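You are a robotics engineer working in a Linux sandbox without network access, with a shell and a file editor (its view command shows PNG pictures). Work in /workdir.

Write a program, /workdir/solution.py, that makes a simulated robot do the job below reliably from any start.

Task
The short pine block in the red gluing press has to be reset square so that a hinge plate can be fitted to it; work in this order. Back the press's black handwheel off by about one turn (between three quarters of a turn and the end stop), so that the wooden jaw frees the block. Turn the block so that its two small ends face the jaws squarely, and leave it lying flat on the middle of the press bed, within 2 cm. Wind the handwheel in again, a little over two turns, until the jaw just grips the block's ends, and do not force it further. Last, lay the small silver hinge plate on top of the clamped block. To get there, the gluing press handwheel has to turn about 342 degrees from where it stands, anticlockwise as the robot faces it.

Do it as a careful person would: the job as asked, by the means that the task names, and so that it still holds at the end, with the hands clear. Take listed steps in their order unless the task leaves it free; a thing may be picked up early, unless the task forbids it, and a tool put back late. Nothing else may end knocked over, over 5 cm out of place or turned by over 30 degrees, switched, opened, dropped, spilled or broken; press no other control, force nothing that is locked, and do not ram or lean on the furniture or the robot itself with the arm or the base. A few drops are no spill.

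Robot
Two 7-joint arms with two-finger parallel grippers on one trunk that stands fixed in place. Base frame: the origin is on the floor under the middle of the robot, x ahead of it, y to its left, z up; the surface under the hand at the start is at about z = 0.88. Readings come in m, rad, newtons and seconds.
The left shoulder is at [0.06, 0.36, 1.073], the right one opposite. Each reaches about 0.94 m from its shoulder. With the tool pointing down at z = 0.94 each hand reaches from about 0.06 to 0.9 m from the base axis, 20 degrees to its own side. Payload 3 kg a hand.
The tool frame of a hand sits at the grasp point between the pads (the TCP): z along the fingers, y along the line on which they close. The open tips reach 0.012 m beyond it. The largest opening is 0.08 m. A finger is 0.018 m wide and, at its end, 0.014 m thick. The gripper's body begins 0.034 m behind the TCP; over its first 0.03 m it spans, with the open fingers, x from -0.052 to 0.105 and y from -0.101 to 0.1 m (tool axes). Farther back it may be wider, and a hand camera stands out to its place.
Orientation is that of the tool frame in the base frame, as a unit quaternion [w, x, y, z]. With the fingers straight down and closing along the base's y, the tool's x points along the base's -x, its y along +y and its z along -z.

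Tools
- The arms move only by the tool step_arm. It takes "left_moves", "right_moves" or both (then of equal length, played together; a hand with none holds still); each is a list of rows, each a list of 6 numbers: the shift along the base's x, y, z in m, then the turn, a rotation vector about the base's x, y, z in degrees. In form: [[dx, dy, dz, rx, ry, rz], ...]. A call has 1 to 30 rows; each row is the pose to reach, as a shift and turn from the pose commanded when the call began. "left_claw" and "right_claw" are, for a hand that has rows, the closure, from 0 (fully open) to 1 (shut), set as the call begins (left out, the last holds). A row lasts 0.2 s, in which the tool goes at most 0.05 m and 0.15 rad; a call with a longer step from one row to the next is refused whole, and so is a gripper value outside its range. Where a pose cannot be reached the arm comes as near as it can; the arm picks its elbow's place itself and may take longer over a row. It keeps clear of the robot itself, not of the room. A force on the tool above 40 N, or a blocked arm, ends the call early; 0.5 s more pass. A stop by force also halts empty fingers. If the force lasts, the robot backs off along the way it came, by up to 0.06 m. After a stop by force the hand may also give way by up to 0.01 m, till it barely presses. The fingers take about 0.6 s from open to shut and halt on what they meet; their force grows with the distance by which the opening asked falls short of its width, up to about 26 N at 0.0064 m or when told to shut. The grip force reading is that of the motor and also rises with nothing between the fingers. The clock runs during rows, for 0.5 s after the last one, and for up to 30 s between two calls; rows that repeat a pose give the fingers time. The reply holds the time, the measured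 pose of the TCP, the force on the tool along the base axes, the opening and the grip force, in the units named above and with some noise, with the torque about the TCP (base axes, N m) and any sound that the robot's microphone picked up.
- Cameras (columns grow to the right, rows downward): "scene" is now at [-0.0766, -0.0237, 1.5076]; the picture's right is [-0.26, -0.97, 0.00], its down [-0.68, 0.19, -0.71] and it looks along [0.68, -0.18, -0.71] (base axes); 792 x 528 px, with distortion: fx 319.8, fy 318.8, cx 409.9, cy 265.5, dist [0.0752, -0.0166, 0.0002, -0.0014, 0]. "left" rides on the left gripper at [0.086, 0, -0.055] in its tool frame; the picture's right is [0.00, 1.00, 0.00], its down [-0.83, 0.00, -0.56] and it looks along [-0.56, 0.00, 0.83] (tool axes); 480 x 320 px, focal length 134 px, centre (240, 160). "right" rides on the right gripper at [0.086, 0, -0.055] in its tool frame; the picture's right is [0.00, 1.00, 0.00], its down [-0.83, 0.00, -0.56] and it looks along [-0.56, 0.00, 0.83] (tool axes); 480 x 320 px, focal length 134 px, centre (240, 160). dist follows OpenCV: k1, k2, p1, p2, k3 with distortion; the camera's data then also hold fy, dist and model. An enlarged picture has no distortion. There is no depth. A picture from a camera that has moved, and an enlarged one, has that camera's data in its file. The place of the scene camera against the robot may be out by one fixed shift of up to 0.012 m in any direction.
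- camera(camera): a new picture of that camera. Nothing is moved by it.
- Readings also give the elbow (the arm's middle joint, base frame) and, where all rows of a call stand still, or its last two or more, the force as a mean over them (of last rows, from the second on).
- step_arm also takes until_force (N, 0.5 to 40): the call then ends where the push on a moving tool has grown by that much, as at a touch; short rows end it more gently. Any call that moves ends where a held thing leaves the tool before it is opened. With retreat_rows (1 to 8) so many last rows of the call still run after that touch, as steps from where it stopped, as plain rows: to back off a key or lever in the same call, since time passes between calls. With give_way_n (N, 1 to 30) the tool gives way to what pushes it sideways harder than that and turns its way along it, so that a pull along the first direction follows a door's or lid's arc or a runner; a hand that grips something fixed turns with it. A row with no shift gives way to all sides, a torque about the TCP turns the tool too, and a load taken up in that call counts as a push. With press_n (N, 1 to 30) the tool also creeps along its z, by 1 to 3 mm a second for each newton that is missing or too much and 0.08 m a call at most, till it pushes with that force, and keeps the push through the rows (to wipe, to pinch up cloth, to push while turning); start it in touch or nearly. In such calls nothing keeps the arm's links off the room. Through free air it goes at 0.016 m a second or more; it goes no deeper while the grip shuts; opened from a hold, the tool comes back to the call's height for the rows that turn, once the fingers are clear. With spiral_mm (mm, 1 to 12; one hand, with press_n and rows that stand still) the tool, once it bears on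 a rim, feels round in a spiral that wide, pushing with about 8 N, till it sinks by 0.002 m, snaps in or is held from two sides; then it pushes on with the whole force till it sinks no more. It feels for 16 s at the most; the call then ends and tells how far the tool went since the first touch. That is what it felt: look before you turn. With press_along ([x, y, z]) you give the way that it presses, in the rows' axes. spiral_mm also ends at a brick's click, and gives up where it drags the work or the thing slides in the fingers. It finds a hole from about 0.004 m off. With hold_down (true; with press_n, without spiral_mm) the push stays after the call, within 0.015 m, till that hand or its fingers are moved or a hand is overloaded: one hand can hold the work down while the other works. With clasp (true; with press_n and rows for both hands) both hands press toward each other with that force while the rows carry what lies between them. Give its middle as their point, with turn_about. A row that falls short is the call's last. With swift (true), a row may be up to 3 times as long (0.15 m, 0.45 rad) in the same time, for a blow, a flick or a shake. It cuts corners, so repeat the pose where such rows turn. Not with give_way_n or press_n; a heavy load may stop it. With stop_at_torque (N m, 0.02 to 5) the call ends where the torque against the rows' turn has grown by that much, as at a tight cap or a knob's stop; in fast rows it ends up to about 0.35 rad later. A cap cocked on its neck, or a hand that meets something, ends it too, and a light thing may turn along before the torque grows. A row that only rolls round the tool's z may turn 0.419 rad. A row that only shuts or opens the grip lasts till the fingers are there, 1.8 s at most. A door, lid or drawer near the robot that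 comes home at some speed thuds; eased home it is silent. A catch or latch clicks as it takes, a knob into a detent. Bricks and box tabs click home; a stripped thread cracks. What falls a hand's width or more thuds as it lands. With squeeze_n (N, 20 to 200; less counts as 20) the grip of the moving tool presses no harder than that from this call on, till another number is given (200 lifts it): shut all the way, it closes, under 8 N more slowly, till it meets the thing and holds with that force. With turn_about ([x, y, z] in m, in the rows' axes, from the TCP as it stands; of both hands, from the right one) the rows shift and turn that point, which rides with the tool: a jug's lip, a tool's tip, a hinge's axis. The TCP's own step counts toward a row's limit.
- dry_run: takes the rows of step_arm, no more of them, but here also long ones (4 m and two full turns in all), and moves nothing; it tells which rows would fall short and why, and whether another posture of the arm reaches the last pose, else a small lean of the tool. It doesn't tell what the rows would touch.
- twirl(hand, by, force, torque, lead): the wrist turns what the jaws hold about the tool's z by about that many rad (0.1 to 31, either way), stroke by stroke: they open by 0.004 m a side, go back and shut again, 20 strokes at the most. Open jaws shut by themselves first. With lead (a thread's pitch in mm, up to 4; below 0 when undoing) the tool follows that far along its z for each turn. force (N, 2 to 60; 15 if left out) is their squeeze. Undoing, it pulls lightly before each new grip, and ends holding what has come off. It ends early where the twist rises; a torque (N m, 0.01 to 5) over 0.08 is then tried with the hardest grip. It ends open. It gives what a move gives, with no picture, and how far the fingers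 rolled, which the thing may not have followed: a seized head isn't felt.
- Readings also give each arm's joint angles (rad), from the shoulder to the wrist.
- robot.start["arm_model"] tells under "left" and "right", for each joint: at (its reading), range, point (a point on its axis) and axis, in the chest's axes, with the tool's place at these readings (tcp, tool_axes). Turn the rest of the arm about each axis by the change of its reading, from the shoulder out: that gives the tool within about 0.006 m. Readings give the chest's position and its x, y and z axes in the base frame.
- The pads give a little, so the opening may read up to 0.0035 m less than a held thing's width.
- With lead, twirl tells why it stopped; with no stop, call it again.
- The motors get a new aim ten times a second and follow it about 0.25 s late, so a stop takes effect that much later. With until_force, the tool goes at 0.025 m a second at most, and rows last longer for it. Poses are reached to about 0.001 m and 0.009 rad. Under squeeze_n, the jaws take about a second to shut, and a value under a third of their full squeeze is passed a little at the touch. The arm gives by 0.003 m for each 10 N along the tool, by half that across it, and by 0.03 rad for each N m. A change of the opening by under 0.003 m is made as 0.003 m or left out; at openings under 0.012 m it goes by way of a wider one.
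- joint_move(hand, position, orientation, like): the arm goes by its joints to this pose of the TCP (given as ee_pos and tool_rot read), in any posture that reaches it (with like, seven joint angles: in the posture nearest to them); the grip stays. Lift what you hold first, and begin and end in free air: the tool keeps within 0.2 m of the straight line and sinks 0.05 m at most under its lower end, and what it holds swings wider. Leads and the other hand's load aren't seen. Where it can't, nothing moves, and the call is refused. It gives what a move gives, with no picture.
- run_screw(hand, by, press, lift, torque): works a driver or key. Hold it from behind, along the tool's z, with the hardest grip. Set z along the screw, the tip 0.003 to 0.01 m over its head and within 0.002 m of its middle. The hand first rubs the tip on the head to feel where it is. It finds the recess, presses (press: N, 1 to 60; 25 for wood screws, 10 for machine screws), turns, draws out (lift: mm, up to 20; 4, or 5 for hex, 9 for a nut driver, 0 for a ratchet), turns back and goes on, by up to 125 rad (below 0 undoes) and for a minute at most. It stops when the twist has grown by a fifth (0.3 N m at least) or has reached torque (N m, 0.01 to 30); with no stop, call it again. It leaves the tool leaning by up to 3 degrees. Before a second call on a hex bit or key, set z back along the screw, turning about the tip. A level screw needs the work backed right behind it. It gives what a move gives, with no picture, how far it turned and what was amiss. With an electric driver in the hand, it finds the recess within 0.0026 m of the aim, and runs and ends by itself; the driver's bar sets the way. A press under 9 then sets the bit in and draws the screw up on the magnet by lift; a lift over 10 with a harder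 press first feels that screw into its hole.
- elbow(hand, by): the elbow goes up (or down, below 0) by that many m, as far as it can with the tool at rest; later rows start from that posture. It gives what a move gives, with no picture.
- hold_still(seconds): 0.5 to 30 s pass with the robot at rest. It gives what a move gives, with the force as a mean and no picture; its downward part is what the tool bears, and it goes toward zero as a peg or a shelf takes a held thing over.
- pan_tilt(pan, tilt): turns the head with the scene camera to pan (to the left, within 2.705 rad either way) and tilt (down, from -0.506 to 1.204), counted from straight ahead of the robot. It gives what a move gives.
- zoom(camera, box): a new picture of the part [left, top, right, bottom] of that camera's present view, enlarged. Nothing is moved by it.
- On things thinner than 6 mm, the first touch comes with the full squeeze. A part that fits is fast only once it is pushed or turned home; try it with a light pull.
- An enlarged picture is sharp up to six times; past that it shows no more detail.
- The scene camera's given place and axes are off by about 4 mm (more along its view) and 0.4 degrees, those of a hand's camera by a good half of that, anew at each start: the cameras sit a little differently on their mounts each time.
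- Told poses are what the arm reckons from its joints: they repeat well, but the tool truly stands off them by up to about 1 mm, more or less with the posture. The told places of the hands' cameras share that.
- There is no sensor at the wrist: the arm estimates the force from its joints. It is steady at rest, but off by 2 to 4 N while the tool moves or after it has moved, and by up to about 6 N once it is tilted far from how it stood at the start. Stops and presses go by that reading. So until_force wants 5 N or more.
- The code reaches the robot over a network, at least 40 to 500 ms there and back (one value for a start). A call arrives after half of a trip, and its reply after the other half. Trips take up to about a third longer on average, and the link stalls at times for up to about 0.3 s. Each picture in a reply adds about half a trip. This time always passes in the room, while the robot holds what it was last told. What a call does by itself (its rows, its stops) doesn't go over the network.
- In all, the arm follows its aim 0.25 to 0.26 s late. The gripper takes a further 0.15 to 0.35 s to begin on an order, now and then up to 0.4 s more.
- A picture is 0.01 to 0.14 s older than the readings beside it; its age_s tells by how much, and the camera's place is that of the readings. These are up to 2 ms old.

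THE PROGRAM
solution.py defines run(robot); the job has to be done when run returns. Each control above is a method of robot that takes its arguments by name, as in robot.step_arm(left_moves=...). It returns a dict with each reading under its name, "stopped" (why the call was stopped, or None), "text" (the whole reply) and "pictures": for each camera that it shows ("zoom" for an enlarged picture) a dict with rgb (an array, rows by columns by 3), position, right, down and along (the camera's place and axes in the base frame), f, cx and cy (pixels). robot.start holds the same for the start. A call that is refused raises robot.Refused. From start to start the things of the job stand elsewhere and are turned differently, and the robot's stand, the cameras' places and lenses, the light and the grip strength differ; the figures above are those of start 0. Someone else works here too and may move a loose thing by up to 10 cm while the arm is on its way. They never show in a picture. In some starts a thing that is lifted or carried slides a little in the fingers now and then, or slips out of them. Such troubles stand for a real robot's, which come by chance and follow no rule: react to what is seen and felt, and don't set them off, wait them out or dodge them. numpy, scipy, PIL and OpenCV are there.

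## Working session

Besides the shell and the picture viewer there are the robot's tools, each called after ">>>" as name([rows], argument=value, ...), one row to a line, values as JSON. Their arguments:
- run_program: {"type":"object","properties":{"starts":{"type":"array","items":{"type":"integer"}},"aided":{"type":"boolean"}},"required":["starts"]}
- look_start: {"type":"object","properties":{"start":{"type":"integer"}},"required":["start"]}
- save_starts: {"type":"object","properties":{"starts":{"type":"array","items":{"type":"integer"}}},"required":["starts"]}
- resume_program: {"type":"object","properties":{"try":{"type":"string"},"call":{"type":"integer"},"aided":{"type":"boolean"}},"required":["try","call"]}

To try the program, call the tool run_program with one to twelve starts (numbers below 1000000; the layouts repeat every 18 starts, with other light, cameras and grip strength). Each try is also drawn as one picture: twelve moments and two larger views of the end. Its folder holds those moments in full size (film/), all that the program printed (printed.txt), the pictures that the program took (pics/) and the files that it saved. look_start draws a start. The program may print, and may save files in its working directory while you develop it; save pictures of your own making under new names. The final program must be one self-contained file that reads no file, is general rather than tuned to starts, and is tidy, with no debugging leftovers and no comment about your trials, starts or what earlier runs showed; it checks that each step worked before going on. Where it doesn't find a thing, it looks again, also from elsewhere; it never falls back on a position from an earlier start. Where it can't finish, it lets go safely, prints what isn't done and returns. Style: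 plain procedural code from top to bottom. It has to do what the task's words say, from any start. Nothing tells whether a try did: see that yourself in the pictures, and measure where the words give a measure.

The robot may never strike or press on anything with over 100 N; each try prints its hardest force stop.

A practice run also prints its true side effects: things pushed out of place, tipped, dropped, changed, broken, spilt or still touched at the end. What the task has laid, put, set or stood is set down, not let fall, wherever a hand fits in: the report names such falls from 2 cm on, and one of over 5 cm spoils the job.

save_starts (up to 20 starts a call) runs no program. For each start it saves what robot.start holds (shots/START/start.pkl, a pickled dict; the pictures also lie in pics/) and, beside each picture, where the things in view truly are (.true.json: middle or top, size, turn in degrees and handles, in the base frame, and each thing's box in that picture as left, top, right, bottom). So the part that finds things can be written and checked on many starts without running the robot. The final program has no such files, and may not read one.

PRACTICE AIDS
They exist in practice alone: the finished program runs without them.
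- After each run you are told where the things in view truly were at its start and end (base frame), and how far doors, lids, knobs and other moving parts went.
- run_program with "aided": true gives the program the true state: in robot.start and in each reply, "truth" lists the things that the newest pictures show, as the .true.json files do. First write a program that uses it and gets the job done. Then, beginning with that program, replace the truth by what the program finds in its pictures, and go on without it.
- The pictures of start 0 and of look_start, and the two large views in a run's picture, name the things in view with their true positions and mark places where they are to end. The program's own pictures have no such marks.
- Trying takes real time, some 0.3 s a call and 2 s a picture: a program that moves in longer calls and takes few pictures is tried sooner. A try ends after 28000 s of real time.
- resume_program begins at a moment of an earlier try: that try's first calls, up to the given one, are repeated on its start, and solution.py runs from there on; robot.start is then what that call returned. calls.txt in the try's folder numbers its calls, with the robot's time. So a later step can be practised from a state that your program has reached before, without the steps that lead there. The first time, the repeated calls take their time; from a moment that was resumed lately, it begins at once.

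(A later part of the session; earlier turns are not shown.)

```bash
        if move(job, [(place, turn)], until_force=8) or norm(tool_pose(job)[0] - before) < 0.002 < norm(before - place):
            break
    return norm(tool_pose(job)[0] - place)


def draw_back(job, by):
    place, turn = tool_pose(job)
    return move(job, [(place - turn.apply([0, 0, by]), turn)], stride=0.02)


# Seeing

def reframe(pic, site, trim):
    """A picture with its camera in the frame of a site, corrected by a shift and turn in the camera's own axes."""
    axes = np.stack([pic["right"], pic["down"], pic["along"]], 1)
    position = (pic["position"] + axes @ trim[:3] - site[:3]) @ spin(site[3])
    right, down, along = (axes @ Rotation.from_rotvec(trim[3:]).as_matrix()).T @ spin(site[3])
    return dict(pic, position=position, right=right, down=down, along=along)


def zoom(job, camera, box):
    return job["robot"].zoom(camera=camera, box=box)["pictures"]["zoom"]


def look(job, box):
    return reframe(zoom(job, "left", box), job["site"], job["trim"])


def project(pic, points):
    """The pixel (column, row) of each point, and the m per pixel there."""
    offsets = points - pic["position"]
    scale = np.maximum(offsets @ pic["along"], 1e-3) / pic["f"]
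    pixels = np.stack([offsets @ pic["right"], offsets @ pic["down"]], -1) / scale[..., None]
    return pixels + [pic["cx"] - 0.5, pic["cy"] - 0.5], scale


def in_view(pic, points):
    pixels = project(pic, points)[0]
    return ((pixels > 2) & (pixels < np.array(pic["rgb"].shape[1::-1]) - 6)).all(-1)


def sample(image, pixels):
    return cv2.remap(image, pixels.astype(np.float32), None, cv2.INTER_LINEAR, borderMode=cv2.BORDER_REPLICATE)


def smoothed(pic):
    return cv2.GaussianBlur(pic["rgb"].astype(np.float32), (0, 0), 1.0)


def contrast_image(pic):
    """The picture with exposure and cast divided out, and colour weighed above brightness."""
    image = smoothed(pic)
    image /= np.median(image, (0, 1)) + 1
    return 2 * image - 1.2 * image.mean(2, keepdims=True)


def tint_image(pic):
    return -np.diff(np.log(smoothed(pic) + 12), axis=2)


def main_tint(pic):
    return np.median(tint_image(pic), (0, 1))


def search(pic, thing, bench_tint, level, low, high, others=()):
    """The pose at this level, between low and high in x and y, where the top faces fit best; with its score."""
    cell = thing["cell"]
    rim = int(1.3 * np.abs(thing["parts"]).max() / cell) + 3
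    xs, ys = (np.arange(a - rim * cell, b + rim * cell, cell) for a, b in zip(low, high))
    grid = np.stack(np.meshgrid(xs, ys, [level]), -1)[:, :, 0]
    patch = np.stack(np.meshgrid(*[np.arange(-rim, rim + 1) * cell] * 2), -1)
    yaws = np.radians(thing["yaws"])
    contrast = contrast_image(pic)
    alike = np.exp(-(norm(tint_image(pic) - bench_tint - thing["tint"], axis=2) / thing["stray"]) ** 2)
    scores = np.zeros((len(yaws), len(ys), len(xs)))
    for box in placed(thing["parts"]):
        face = grid + [0, 0, box[2] + box[5] / 2]
        pixels, seen = project(pic, face)[0], in_view(pic, face)
        slope = np.stack(np.gradient(cv2.GaussianBlur(sample(contrast, pixels), (0, 0), 0.8), axis=(1, 0)), -1)
        filling = seen * sample(alike, pixels)
        for score, yaw in zip(scores, yaws):
            axes = spin(yaw)[:2, :2]
            beyond = (abs(patch @ axes - box[:2]) - box[3:5] / 2) / cell
            inside = 1.0 * (beyond.max(-1) < 0)
            sides = np.maximum(1 - abs(beyond), 0) * (beyond[..., ::-1] < 0)
            edges = seen[..., None] * np.tanh(norm(np.tensordot(slope, axes, 1), axis=2) / 0.08)
            rimmed = sum(cv2.filter2D(edges[..., i], -1, sides[..., i]) for i in (0, 1)) / sides.sum()
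            score += rimmed * cv2.filter2D(filling, -1, inside / inside.sum()) / len(thing["parts"])
    if len(others):
        scores *= distance(grid + [0, 0, 0.007], others) > 0.004
    scores, grid = scores[:, rim:-rim, rim:-rim], grid[rim:-rim, rim:-rim]
    best = np.unravel_index(scores.argmax(), scores.shape)
    return scores[best], np.r_[grid[best[1:]], yaws[best[0]]]


def find_edges(pic, image, points, ways, reach):
    """The strongest edge near each point: its pixel, and its normal weighed by strength and in m per pixel."""
    pixels, scale = project(pic, points)
    tangent = project(pic, points + 0.001 * ways)[0] - pixels
    normal = (tangent[:, ::-1] * [-1, 1] / (norm(tangent, axis=1, keepdims=True) + 1e-9))[:, None]
    steps = np.linspace(-1, 1, 33)
    line = pixels[:, None] + (np.maximum(reach / scale, 1.5)[:, None] * steps)[..., None] * normal
    slope = norm(sample(image, line + normal) - sample(image, line - normal), axis=2)
    peaks = np.zeros_like(slope)
    peaks[:, 1:-1] = slope[:, 1:-1] * (slope[:, 1:-1] >= np.maximum(slope[:, :-2], slope[:, 2:]))
    best = np.arange(len(points)), (peaks * np.exp(-steps ** 2)).argmax(1)
    return line[best], normal[:, 0] * (scale * np.minimum(peaks[best] / 0.3, 1))[:, None]


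def fit_edges(model, guess, spread, reaches, spacing, screens):
    """The values for which the edges of the boxes lie on those in the pictures; model(values) gives both."""
    values = guess
    pics, boxes = model(values)
    images, marks = [contrast_image(pic) for pic in pics], edge_marks(boxes, spacing)

    def misfit(trial):
        trial_pics, trial_boxes = model(trial)
        trial_points = edge_points(trial_boxes, marks)[0]
        offsets = [((project(trial_pics[i], trial_points[mask])[0] - pixels) * normals).sum(1) / 0.0007
                   for i, mask, pixels, normals in found]
        return np.concatenate(offsets + [(trial - guess) / spread])

    for reach in reaches:
        pics, boxes = model(values)
        points, ways = edge_points(boxes, marks)
        found = []
        for number, (pic, image) in enumerate(zip(pics, images)):
            seen = in_view(pic, points) & ~hidden(pic["position"], points, np.r_[boxes, screens])
            if seen.any():
                found.append((number, seen, *find_edges(pic, image, points[seen], ways[seen], reach)))
        values = least_squares(misfit, values, loss="cauchy", x_scale=spread, max_nfev=8).x
    return values


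def refine(job, pic, thing, pose):
    """Fits a thing's edges from a rough pose, and remembers the result."""
    screens = np.r_[placed(PRESS["parts"]), loose_boxes(job, (JAW, BLOCK, CORK), thing)]
    x, y, yaw = fit_edges(lambda v: ([pic], placed(thing["parts"], (v[0], v[1], pose[2], v[2]))), pose[[0, 1, 3]],
                          np.array([0.005, 0.005, 0.15]), (0.003, 0.002, 0.0015), 0.002, screens)
    job["poses"][thing["name"]] = np.array([x, y, pose[2], yaw])
    return job["poses"][thing["name"]]


def locate(job, pic, thing, middle, reach):
    """The pose of a loose thing in this area of a picture, on whatever it may lie; None if it isn't there."""
    finds = [(thing.get("sure", 0.6), None)]
    bearers = (BLOCK, CORK) if thing is PLATE else ()
    for support in np.r_[placed(SUPPORTS), loose_boxes(job, bearers, thing)]:
        half = abs(spin(support[6])) @ support[3:6] / 2
        low = np.maximum(np.subtract(middle, reach), (support[:3] - half)[:2])
        high = np.minimum(np.add(middle, reach), (support[:3] + half)[:2])
        if (high > low + 0.01).all():
            finds.append(search(pic, thing, job["tint"], support[2] + half[2], low, high, surroundings(job, thing)))
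    pose = max(finds, key=lambda find: find[0])[1]
    print("  locate", thing["name"], [round(f[0], 2) for f in finds[1:]], None if pose is None else pose.round(4))  # DEV
    return None if pose is None else refine(job, pic, thing, pose)


def find(job, thing, near):
    """Looks for a thing from one viewpoint after the other, beginning with those nearest to where it should be."""
    views = PRESS_VIEWS + LEFT_VIEWS + OTHER_VIEWS
    for place, yaw, middle, reach in sorted(views, key=lambda view: (abs(np.subtract(near, view[2])) > view[3]).any()):
        travel(job, place, np.radians(yaw))
        pic = look(job, WIDE)
        if thing is PLATE:
            locate(job, pic, CORK, middle, reach)
        pose = locate(job, pic, thing, middle, reach)
        if pose is not None:
            return pose
    raise RuntimeError(f"the {thing['name']} is nowhere to be seen")


def measure_jaw(job):
    """How far the wooden jaw is wound in from its end stop."""
    for place, yaw, _, _ in PRESS_VIEWS:
        travel(job, place, np.radians(yaw))
        pic = look(job, WIDE)
        score, pose = search(pic, JAW, job["tint"], 0, (-0.003, -0.003), (0.033, 0.003))
        if score > 0.6:
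            print("  jaw", round(score, 2), refine(job, pic, JAW, pose).round(4))  # DEV
            return refine(job, pic, JAW, pose)[0]
    raise RuntimeError("the wooden jaw is not to be seen")


# Step 0: where the press stands

def shifted_site(site, pose):
    return site + np.r_[spin(site[3]) @ pose[:3], pose[3]]


def find_press(job):
    """Finds the press with the scene camera, then fits its place and the hand camera's mounting together."""
    swing_arm(job, "right", [(0.42, -0.6, 0.37), (0.48, -0.5, 0.35)], downward(0), PARKED_POSTURE)
    move(job, [(np.array([0.42, 0.35, 0.32]), downward(0))])
    for pan in (-0.1, 0.35, -0.55):
        job["robot"].pan_tilt(pan=pan, tilt=0.8)
        pic = reframe(zoom(job, "scene", [198, 132, 594, 396]), job["site"], np.zeros(6))
        middle = 0.6 * spin(pan)[:2, 0]
        score, pose = search(pic, PRESS, main_tint(pic), 0, middle - 0.3, middle + 0.3)
        if score > 0.5:
            break
    else:
        raise RuntimeError("the press is nowhere to be seen")
    job["site"] = shifted_site(job["site"], pose)

    shots = []
    for place, yaw, _, _ in LEFT_VIEWS[::-1] + PRESS_VIEWS[::-1]:
        travel(job, place, np.radians(yaw))
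        shots.append(zoom(job, "left", WIDE))
    job["tint"] = main_tint(shots[1])
    score, pose = max((search(reframe(shot, job["site"], job["trim"]), PRESS, job["tint"], 0, (-0.04, -0.04), (0.04, 0.04))
                       for shot in shots[2:]), key=lambda find: find[0])
    if score < 0.35:
        raise RuntimeError("the hand camera doesn't show the press where the scene camera did")
    site = shifted_site(job["site"], pose)

    def model(values):
        return [reframe(shot, np.insert(values[:3], 2, site[2]), values[3:]) for shot in shots], placed(PRESS["parts"])

    values = fit_edges(model, np.r_[site[[0, 1, 3]], job["trim"]], np.array([0.02, 0.02, 0.1] + [0.002] * 3 + [0.004] * 3),
                       (0.012, 0.009, 0.006, 0.004, 0.003, 0.002, 0.0015, 0.0015), 0.005, np.zeros((0, 7)))
    job["site"], job["trim"] = np.insert(values[:3], 2, site[2]), values[3:]
    print("site", job["site"].round(4), job["trim"].round(4))  # DEV


# Working the handwheel: the fingers cage the crank handle loosely and roll with it

def handle_place(angle, depth=-0.058):
    return PIVOT + [depth, -CRANK * np.sin(np.radians(angle)), CRANK * np.cos(np.radians(angle))]


def wrist_roll(angle):
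    """The roll that keeps the pads across the handle's path and the wrist in its range; it jumps twice a turn."""
    phase = (angle + 100) % 360 - 100
    return min(phase, 35) if phase < 45 else max(phase - 180, -120)


def roll_to(job, place, roll):
    camera_side = tool_pose(job)[1].apply([1, 0, 0])
    halfway = (np.degrees(np.arctan2(-camera_side[1], camera_side[2])) + roll) / 2
    if not move(job, [(place, forward(halfway)), (place, forward(roll))]):
        raise RuntimeError("the hand can't get round the crank handle")


def see_handle(job):
    """The angle at which the red handle stands before the black wheel."""
    angles = np.arange(0, 360, 2)
    points = np.array([[handle_place(angle, depth) for depth in (-0.012, -0.03, -0.05)] for angle in angles])
    for side in (0, 0.03, -0.03):
        move(job, [(PIVOT + [-0.092, side, 0.01], forward(0))])
        pic = look(job, HUB)
        red = sample(tint_image(pic) - job["tint"], project(pic, points)[0])[..., 0].min(1) > 0.4
        if 5 < red.sum() < 30:
            return np.angle(np.exp(1j * np.radians(angles[red])).sum(), deg=True)
    raise RuntimeError("the crank handle is not to be seen")


def take_handle(job):
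    travel(job, PIVOT + [0.1, 0.22, 0.25], 0)
    swing_arm(job, "left", PIVOT + [[-0.055, 0.07, 0.17], [-0.03, 0.12, 0.2]], forward(0), CRANK_POSTURE)
    set_gap(job, 0.05)
    move(job, [(PIVOT + [-0.092, 0.03, 0.09], forward(0))])
    job["angle"] = angle = see_handle(job)
    print("handle", angle)  # DEV
    roll_to(job, handle_place(angle, -0.092), wrist_roll(angle))
    if feel_to(job, handle_place(angle), forward(wrist_roll(angle))) > 0.005:
        raise RuntimeError("the fingers don't get past the crank handle")
    set_gap(job, 0.027)
    job["roll"] = wrist_roll(angle)


def leave_handle(job):
    set_gap(job, 0.05)
    draw_back(job, 0.034)
    roll_to(job, tool_pose(job)[0], 0)
    move(job, [(PIVOT + [-0.092, 0.03, 0.09], forward(0)), (PIVOT + [-0.055, 0.07, 0.17], forward(0))])
    swing_arm(job, "left", PIVOT + [[0.1, 0.22, 0.25], [0.13, 0.3, 0.25]], downward(0), DOWN_POSTURE)


def crank(job, by):
    """Turns the wheel clockwise by so many degrees, and tells whether it went without a rise in force."""
    goal = job["angle"] + by
    while abs(goal - job["angle"]) > 0.1:
        stroke = np.clip(goal - job["angle"], -42, 42)
        angles = job["angle"] + np.linspace(0, stroke, 2 + int(abs(stroke) / 6.5))[1:]
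        roll = wrist_roll(angles[0])
        if abs(roll - job["roll"]) > 90:
            set_gap(job, 0.05)
            roll_to(job, handle_place(job["angle"]), roll)
            set_gap(job, 0.027)
        angles = [angle for angle in angles if abs(wrist_roll(angle) - roll) < 90]
        went = move(job, [(handle_place(angle), forward(wrist_roll(angle))) for angle in angles], until_force=20)
        job["angle"], job["roll"] = angles[-1], wrist_roll(angles[-1])
        if not went:
            _, y, z = tool_pose(job)[0] - PIVOT
            job["angle"] += wrapped(np.degrees(np.arctan2(-y, z)) - job["angle"], 360)
            print("crank stop", job["angle"], job["reading"]["stopped"])  # DEV
            return False
    return True


def crank_till_grip(job):
    """Winds in by small steps and stops as soon as the push on the handle rises over what friction takes."""
    pushes = []
    for _ in range(45):
        if not crank(job, 3):
            break
        along = spin(job["site"][3]) @ (handle_place(job["angle"] + 90) - handle_place(job["angle"] - 90)) / (2 * CRANK)
        pushes.append(abs(along @ job["reading"].get("left_mean force", job["reading"]["left_ft_force"])))
        if len(pushes) > 3 and pushes[-1] > min(np.median(pushes[-7:-1]) + 4, 20):
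            print("grip at", job["angle"], np.round(pushes, 1).tolist())  # DEV
            return True
    print("no grip", job["angle"], np.round(pushes, 1).tolist())  # DEV
    return False


# Picking up and setting down

def room_gauge(job, thing):
    """A function that tells the least room round the hand at some tool poses, for an opening of the fingers."""
    boxes = surroundings(job, thing)
    corners, body, finger = outline(boxes, 1), outline(placed(HAND), 0.006), outline(placed(FINGER), 0.006)

    def room(poses, gap, level):
        least, pad = 0.005, finger + [0, gap / 2, 0]
        for place, turn in poses:
            fingers = np.maximum(turn.apply(np.r_[pad, pad * [1, -1, 1]]) + place, [-1, -1, level + 0.005])
            points = np.r_[fingers, turn.apply(body) + place]
            least = min(least, distance(points, boxes).min(), norm(points[:, ::2] - TANK_AXIS, axis=1).min() - TANK_RADIUS,
                        distance(turn.inv().apply(corners - place), placed(HAND)).min())
            if least <= 0:
                break
        return least

    return room


def plan_grip(job, thing, pose, failed_yaws):
    """The plainest grip that leaves the hand room and the camera a view: its place, yaw, tilt and opening."""
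    options = []
    for x, y, height, turned, leeway, cost in thing["grips"]:
        for flip, skew, tilt in itertools.product((0, 180), range(-leeway, leeway + 1, 5), range(-30, 31, 10)):
            yaw = wrist_yaw(pose[3] + np.radians(turned + flip + skew))
            tried = sum(abs(yaw - failed) < 0.3 for failed in failed_yaws)
            if WRIST_RANGE[0] <= yaw <= WRIST_RANGE[1]:
                total = cost + min(abs(skew), 20) + abs(tilt) + abs(yaw) + 30 * tried
                options.append((total, x, y, height, yaw, np.radians(tilt)))
    room, shape = room_gauge(job, thing), outline(placed(thing["parts"], pose), 0.002)
    best_total, best = np.inf, None
    for total, x, y, height, yaw, tilt in sorted(options):
        if total >= best_total:
            break
        turn = downward(yaw, tilt)
        place = pose[:3] + spin(pose[3]) @ [x, y, height + 0.012 * np.cos(tilt) + 0.009 * abs(np.sin(tilt))]
        reached = (shape[shape[:, 2] > pose[2] + height] - place) @ spin(yaw)
        gap = 2 * abs(reached[abs(reached[:, 0]) < 0.013, 1]).max(initial=0.022 * (thing is BLOCK)) + thing["spare"]
        way_in = [(place - turn.apply([0, 0, back]), turn) for back in (0, 0.02, 0.05, HOVER)]
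        least = room(way_in + [(np.r_[way_in[-1][0][:2], CRUISE], turn)], gap, pose[2])
        eye = place + turn.apply([0.086, 0, -0.055 - HOVER])
        total += 12000 * (0.005 - least) + 50 * hidden(eye, pose[None, :3] + [0, 0, 0.005], surroundings(job, thing))[0]
        if least > 0.001 and total < best_total:
            best_total, best = total, (place, yaw, tilt, gap)
    if best is None:
        raise RuntimeError(f"there is no room for the hand round the {thing['name']}")
    print("  grip", round(best_total), best[0].round(4), np.degrees(best[1:3]).round(), round(best[3], 3))  # DEV
    return best


def pick_up(job, thing, pose, failed_yaws):
    """Grips a thing after a close look; returns its pose and the grip, or None with the hand free again."""
    for _ in range(3):
        place, yaw, tilt, gap = plan_grip(job, thing, pose, failed_yaws)
        turn = downward(yaw, tilt)
        if not travel(job, place - turn.apply([0, 0, HOVER]), yaw, tilt):
            break
        set_gap(job, gap)
        seen = locate(job, look(job, CLOSE), thing, pose[:2], (0.025, 0.025))
        if seen is None:
            break
        change, pose = seen - pose, seen
        if norm(change[:3]) > 0.003 or abs(wrapped(change[3], np.pi)) > 0.1:
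            continue
        place = place + change[:3]
        if (move(job, [(place - turn.apply([0, 0, 0.035]), turn)], stride=0.015) and feel_to(job, place, turn) < 0.003
                and 0.012 < set_gap(job, 0) < gap - 0.003):
            print("  holds", job["reading"]["left_finger_gap"], (tool_pose(job)[0] - place).round(4))  # DEV
            return pose, place, yaw, tilt, gap
        print("  missed", job["reading"]["left_finger_gap"], (tool_pose(job)[0] - place).round(4))  # DEV
        set_gap(job, gap)
        draw_back(job, HOVER)
        break
    failed_yaws.append(yaw)
    return None


def holds_something(job):
    return job["reading"]["left_finger_gap"] > 0.01 and job["reading"]["left_grasp_force"] > 10


def set_down(job, lowest, gap):
    """Lowers what the hand holds till it bears, no lower than the given height of the tool, and lets go of it."""
    if holds_something(job):
        place, turn = tool_pose(job)
        left = feel_to(job, np.r_[place[:2], min(lowest, place[2])], turn)
        print("  set down", round(left, 4), job["reading"]["left_finger_gap"], job["reading"]["left_ft_force"])  # DEV
    set_gap(job, max(gap, job["reading"]["left_finger_gap"] + 0.008))
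    draw_back(job, HOVER)


def carry(job, route, lowest, gap):
    arrived = move(job, route, stride=0.02)
    print("  carried", arrived, job["reading"]["stopped"], job["reading"]["left_finger_gap"])  # DEV
    set_down(job, lowest if arrived else 0, gap)


# The steps of the job

def back_off(job):
    """Winds the jaw back by the turn that the job gives, counted from where it stood at first."""
    jaw = measure_jaw(job)
    goal = job.setdefault("open jaw", jaw - BACK_OFF * JAW_PER_DEGREE)
    for _ in range(3):
        take_handle(job)
        crank(job, (goal - jaw) / JAW_PER_DEGREE - 5)
        leave_handle(job)
        jaw = measure_jaw(job)
        if abs(jaw - goal) < 45 * JAW_PER_DEGREE:
            return
    raise RuntimeError("the jaw didn't go back as far as it should")


def lies_square(pose):
    return abs(pose[2] - BED) < 0.005 and abs(pose[1]) < 0.008 and abs(wrapped(pose[3], np.pi)) < np.radians(3)


def square_block(job):
    failed_yaws = []
    for _ in range(8):
        pose = find(job, BLOCK, (0, 0))
        if lies_square(pose) and abs(pose[0]) < 0.015:
            return
        held = pick_up(job, BLOCK, pose, failed_yaws)
        if held:
            pose, place, yaw, tilt, gap = held
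            rest = place[2] - pose[2] + BED
            height = rest + (0.003 if pose[2] > BED / 2 else 0.07)
            square = downward(yaw - wrapped(pose[3], np.pi), tilt)
            carry(job, [(np.r_[place[:2], height], downward(yaw, tilt)), (np.array([0, 0, height]), square)], rest - 0.001, gap)
    raise RuntimeError("the block doesn't lie square on the middle of the bed")


def wind_in(job):
    """Closes the jaw on the block; tells whether it then grips the block's ends."""
    for _ in range(3):
        free_turn = (JAW_AT_GRIP - measure_jaw(job)) / JAW_PER_DEGREE
        take_handle(job)
        if not crank(job, free_turn - 60):
            crank(job, -40)
        felt = crank_till_grip(job)
        leave_handle(job)
        closed = measure_jaw(job) > JAW_AT_GRIP - 0.0012
        if not lies_square(find(job, BLOCK, (0, 0))):
            return False
        if felt and closed:
            return True
    return False


def plate_route(job, pose, place, yaw, tilt, gap, goal):
    """A low way for the gripped plate: out beside the press, and in between the jaws to above the goal."""
    room, turn, hold = room_gauge(job, PLATE), downward(yaw, tilt), place - pose[:3]
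    side, above = np.copysign(1, pose[1]), BLOCK_TOP + 0.006
    lane = side * np.clip(abs(pose[1]), 0.125, 0.2)
    yaws = sorted(np.radians(range(-210, 61, 15)), key=lambda end: abs(np.sin(end)) + 0.05 * abs(end - yaw))
    for height, end in itertools.product((0.045 if abs(pose[1]) > 0.1 else above, 0.1), yaws):
        lifted = place - turn.apply([0, 0, max(height - pose[2], 0.006) / np.cos(tilt)])
        last, offset = downward(end, tilt), spin(end - yaw) @ hold
        route = [(lifted, turn), (np.array([lifted[0], side * max(abs(lifted[1]), 0.125), lifted[2]]), turn),
                 (np.array([goal[0], lane, lifted[2]]), turn), (offset + [goal[0], lane, height], downward((yaw + end) / 2, tilt)),
                 (offset + [goal[0], lane, height], last), (offset + [goal[0], side * 0.09, height], last),
                 (offset + [goal[0], side * 0.07, max(height, above)], last), (offset + [*goal[:2], max(height, above)], last)]
        if room([(offset + goal, last)] + between(route, 0.025, 0.25), gap, BLOCK_TOP) > 0.003:
            print("  route", height, np.degrees(end).round())  # DEV
            return route
    return None


def lay_plate(job):
    goal = np.r_[job["poses"]["block"][:2], BLOCK_TOP]
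    near, failed_yaws = LEFT_VIEWS[0][2], []
    for _ in range(12):
        pose = find(job, PLATE, near)
        if (abs(pose[:3] - goal) < [0.02, 0.01, 0.003]).all():
            return
        near = pose[:2]
        held = pick_up(job, PLATE, pose, failed_yaws)
        if held:
            pose, place, yaw, _, gap = held
            route = plate_route(job, *held, goal)
            if route is None:
                failed_yaws.append(yaw)
                set_down(job, place[2], gap)
                continue
            carry(job, route, place[2] - pose[2] + BLOCK_TOP - 0.001, gap)
            near = goal[:2]
    raise RuntimeError("the hinge plate doesn't lie on the block")


def let_go(job):
    """Frees the hand after a failure: off the crank, or down with what it holds, and away."""
    try:
        if tool_pose(job)[1].apply([0, 0, 1])[2] > -0.5:
            set_gap(job, 0.05)
            draw_back(job, 0.034)
        else:
            set_down(job, 0, 0.05)
    except job["robot"].Refused as refusal:
        print("The hand could not draw back:", refusal)


def run(robot):
    job = dict(robot=robot, reading=robot.start, site=np.array([0, 0, BENCH_HEIGHT, 0]), trim=np.zeros(6), poses={})
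    steps = ["back the handwheel off", "set the block square", "wind the handwheel in", "lay the hinge plate on the block"]
    done = 0
    try:
        find_press(job)
        for _ in range(3):
            done = 0
            back_off(job)
            done = 1
            square_block(job)
            done = 2
            if wind_in(job):
                break
        else:
            raise RuntimeError("the jaw doesn't grip the block's ends")
        done = 3
        lay_plate(job)
        travel(job, (-0.1, 0.2, 0.25), 0)
        print("Done: the block is clamped square, with the hinge plate on it.")
    except (RuntimeError, robot.Refused) as trouble:
        let_go(job)
        print(f"Not done: {'; '.join(steps[done:])}. Reason: {trouble}.")
E
cat > data.py <<'E'
from dev import load, montage, glob, json
from solution import *
import solution as S
np.set_printoptions(precision=2,suppress=True,linewidth=200)
def truth(s):
    T={}
    for c in ['scene','left','right']:
        for t in json.load(open(f'shots/{s%18}/pics/000_{c}.true.json'))['things']: T.setdefault(t['name'],t)
    bx,by=T['gluing press bed']['top'][:2]
    site=np.array([round((bx-.0125)/.05)*.05+.0125,by,.88,0])
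    T.setdefault('cork sanding block',{'centre':{1:[.44,.092,.896],9:[.465,.15,.896]}.get(s%18),'yaw':8})
    P={k:np.r_[np.array(T[n]['centre'][:2])-site[:2],z,np.radians(T[n]['yaw'])] for k,n,z in (('block','pine offcut',.02),('plate','hinge plate',0),('cork','cork sanding block',0))}
    return site,P
STARTS=[0,1,3,4,5,6,7,8,9,11,13,15]
def pics(s,run='011'):
    return [load(f) for f in sorted(glob.glob(f'runs/{run}_start{s}/pics/*zoom.png'))]
def draw(p,B,screens=np.zeros((0,7)),k=1.0,im=None,col=(0,255,0)):
    P,_=edge_points(B,edge_marks(B,0.004));ok=in_view(p,P)&~hidden(p['position'],P,np.r_[B,screens])
    if im is None: im=cv2.resize(p['rgb'],None,fx=k,fy=k)
    for u,v in (project(p,P[ok])[0]+.5)*k-.5: cv2.circle(im,(int(round(u)),int(round(v))),1,col,-1)
    return im
E
cat > t8.py <<'E'
from data import *
import time
for s in range(18):
    site,T=truth(s);job={'poses':{'jaw':np.array([.0025,0,0,0]),'cork block':T['cork']}}
    t=time.time();print(s,end='')
    if s in (0,11): plan_grip(job,BLOCK,T['block'],[])
    job['poses'].update(jaw=np.array([.025,0,0,0]),block=np.array([.0125,0,.02,0]))
    import io,contextlib;f=io.StringIO()
    with contextlib.redirect_stdout(f):
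        g=plan_grip(job,PLATE,T['plate'],[]);t1=time.time();r=plate_route(job,T['plate'],*g,np.array([.0125,0,.052]))
    print(f.getvalue().replace('\n',''),round((np.degrees(g[1]-T['plate'][3])+90)%180),round(t1-t,1),round(time.time()-t1,1))
E
python t8.py
```

```text
0  grip 6 [0.01 0.04 0.05] [26.  0.] 0.064
  grip 10 [-0.    0.14  0.01] [-105.    0.] 0.061  route 0.045 -180.0 90 0.1 0.1
1  grip 0 [0.05 0.19 0.01] [11.  0.] 0.053  route 0.045 0.0 180 0.0 0.0
2  grip 11 [-0.01  0.23  0.01] [-74. -10.] 0.053  route 0.045 0.0 0 0.1 0.1
3  grip 23 [0.08 0.14 0.02] [35.  0.] 0.03  route 0.045 0.0 100 0.4 0.1
4  grip 10 [-0.09  0.13  0.01] [-118.    0.] 0.061  route 0.045 -180.0 90 0.1 0.1
5  grip 1 [0.04 0.18 0.01] [-31.   0.] 0.053  route 0.045 0.0 0 0.0 0.1
6  grip 32 [-0.1  -0.11  0.02] [-75. -10.] 0.028  route 0.045 0.0 85 0.8 0.1
7  grip 40 [0.13 0.2  0.02] [ 7. 20.] 0.064  route 0.045 0.0 135 1.3 0.1
8  grip 2 [-0.22  0.12  0.01] [-128.    0.] 0.053  route 0.045 -180.0 180 0.0 0.1
9  grip 0 [-0.19  0.17  0.01] [-1.  0.] 0.053  route 0.045 0.0 0 0.0 0.1
10  grip 20 [0.09 0.19 0.01] [5. 0.] 0.064  route 0.045 0.0 135 0.2 0.1
11  grip 0 [ 0.   -0.06  0.05] [26.  0.] 0.064
  grip 61 [0.1  0.25 0.02] [49. 30.] 0.028  route 0.045 -30.0 85 3.6 0.2
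12  grip 1 [0.04 0.18 0.01] [-79.   0.] 0.053  route 0.045 0.0 180 0.1 0.1
13  grip 30 [0.12 0.2  0.01] [ 2. 10.] 0.062  route 0.045 0.0 40 0.6 0.1
14  grip 5 [0.07 0.18 0.01] [2. 0.] 0.054  route 0.045 0.0 175 0.1 0.0
15  grip 48 [0.09 0.12 0.02] [-52.  20.] 0.056  route 0.045 0.0 20 2.3 0.1
16  grip 36 [-0.05  0.12  0.02] [-61.  10.] 0.026  route 0.045 0.0 90 1.1 0.1
17  grip 40 [0.1  0.23 0.02] [-11.  10.] 0.028  route 0.045 0.0 85 1.7 0.1
```

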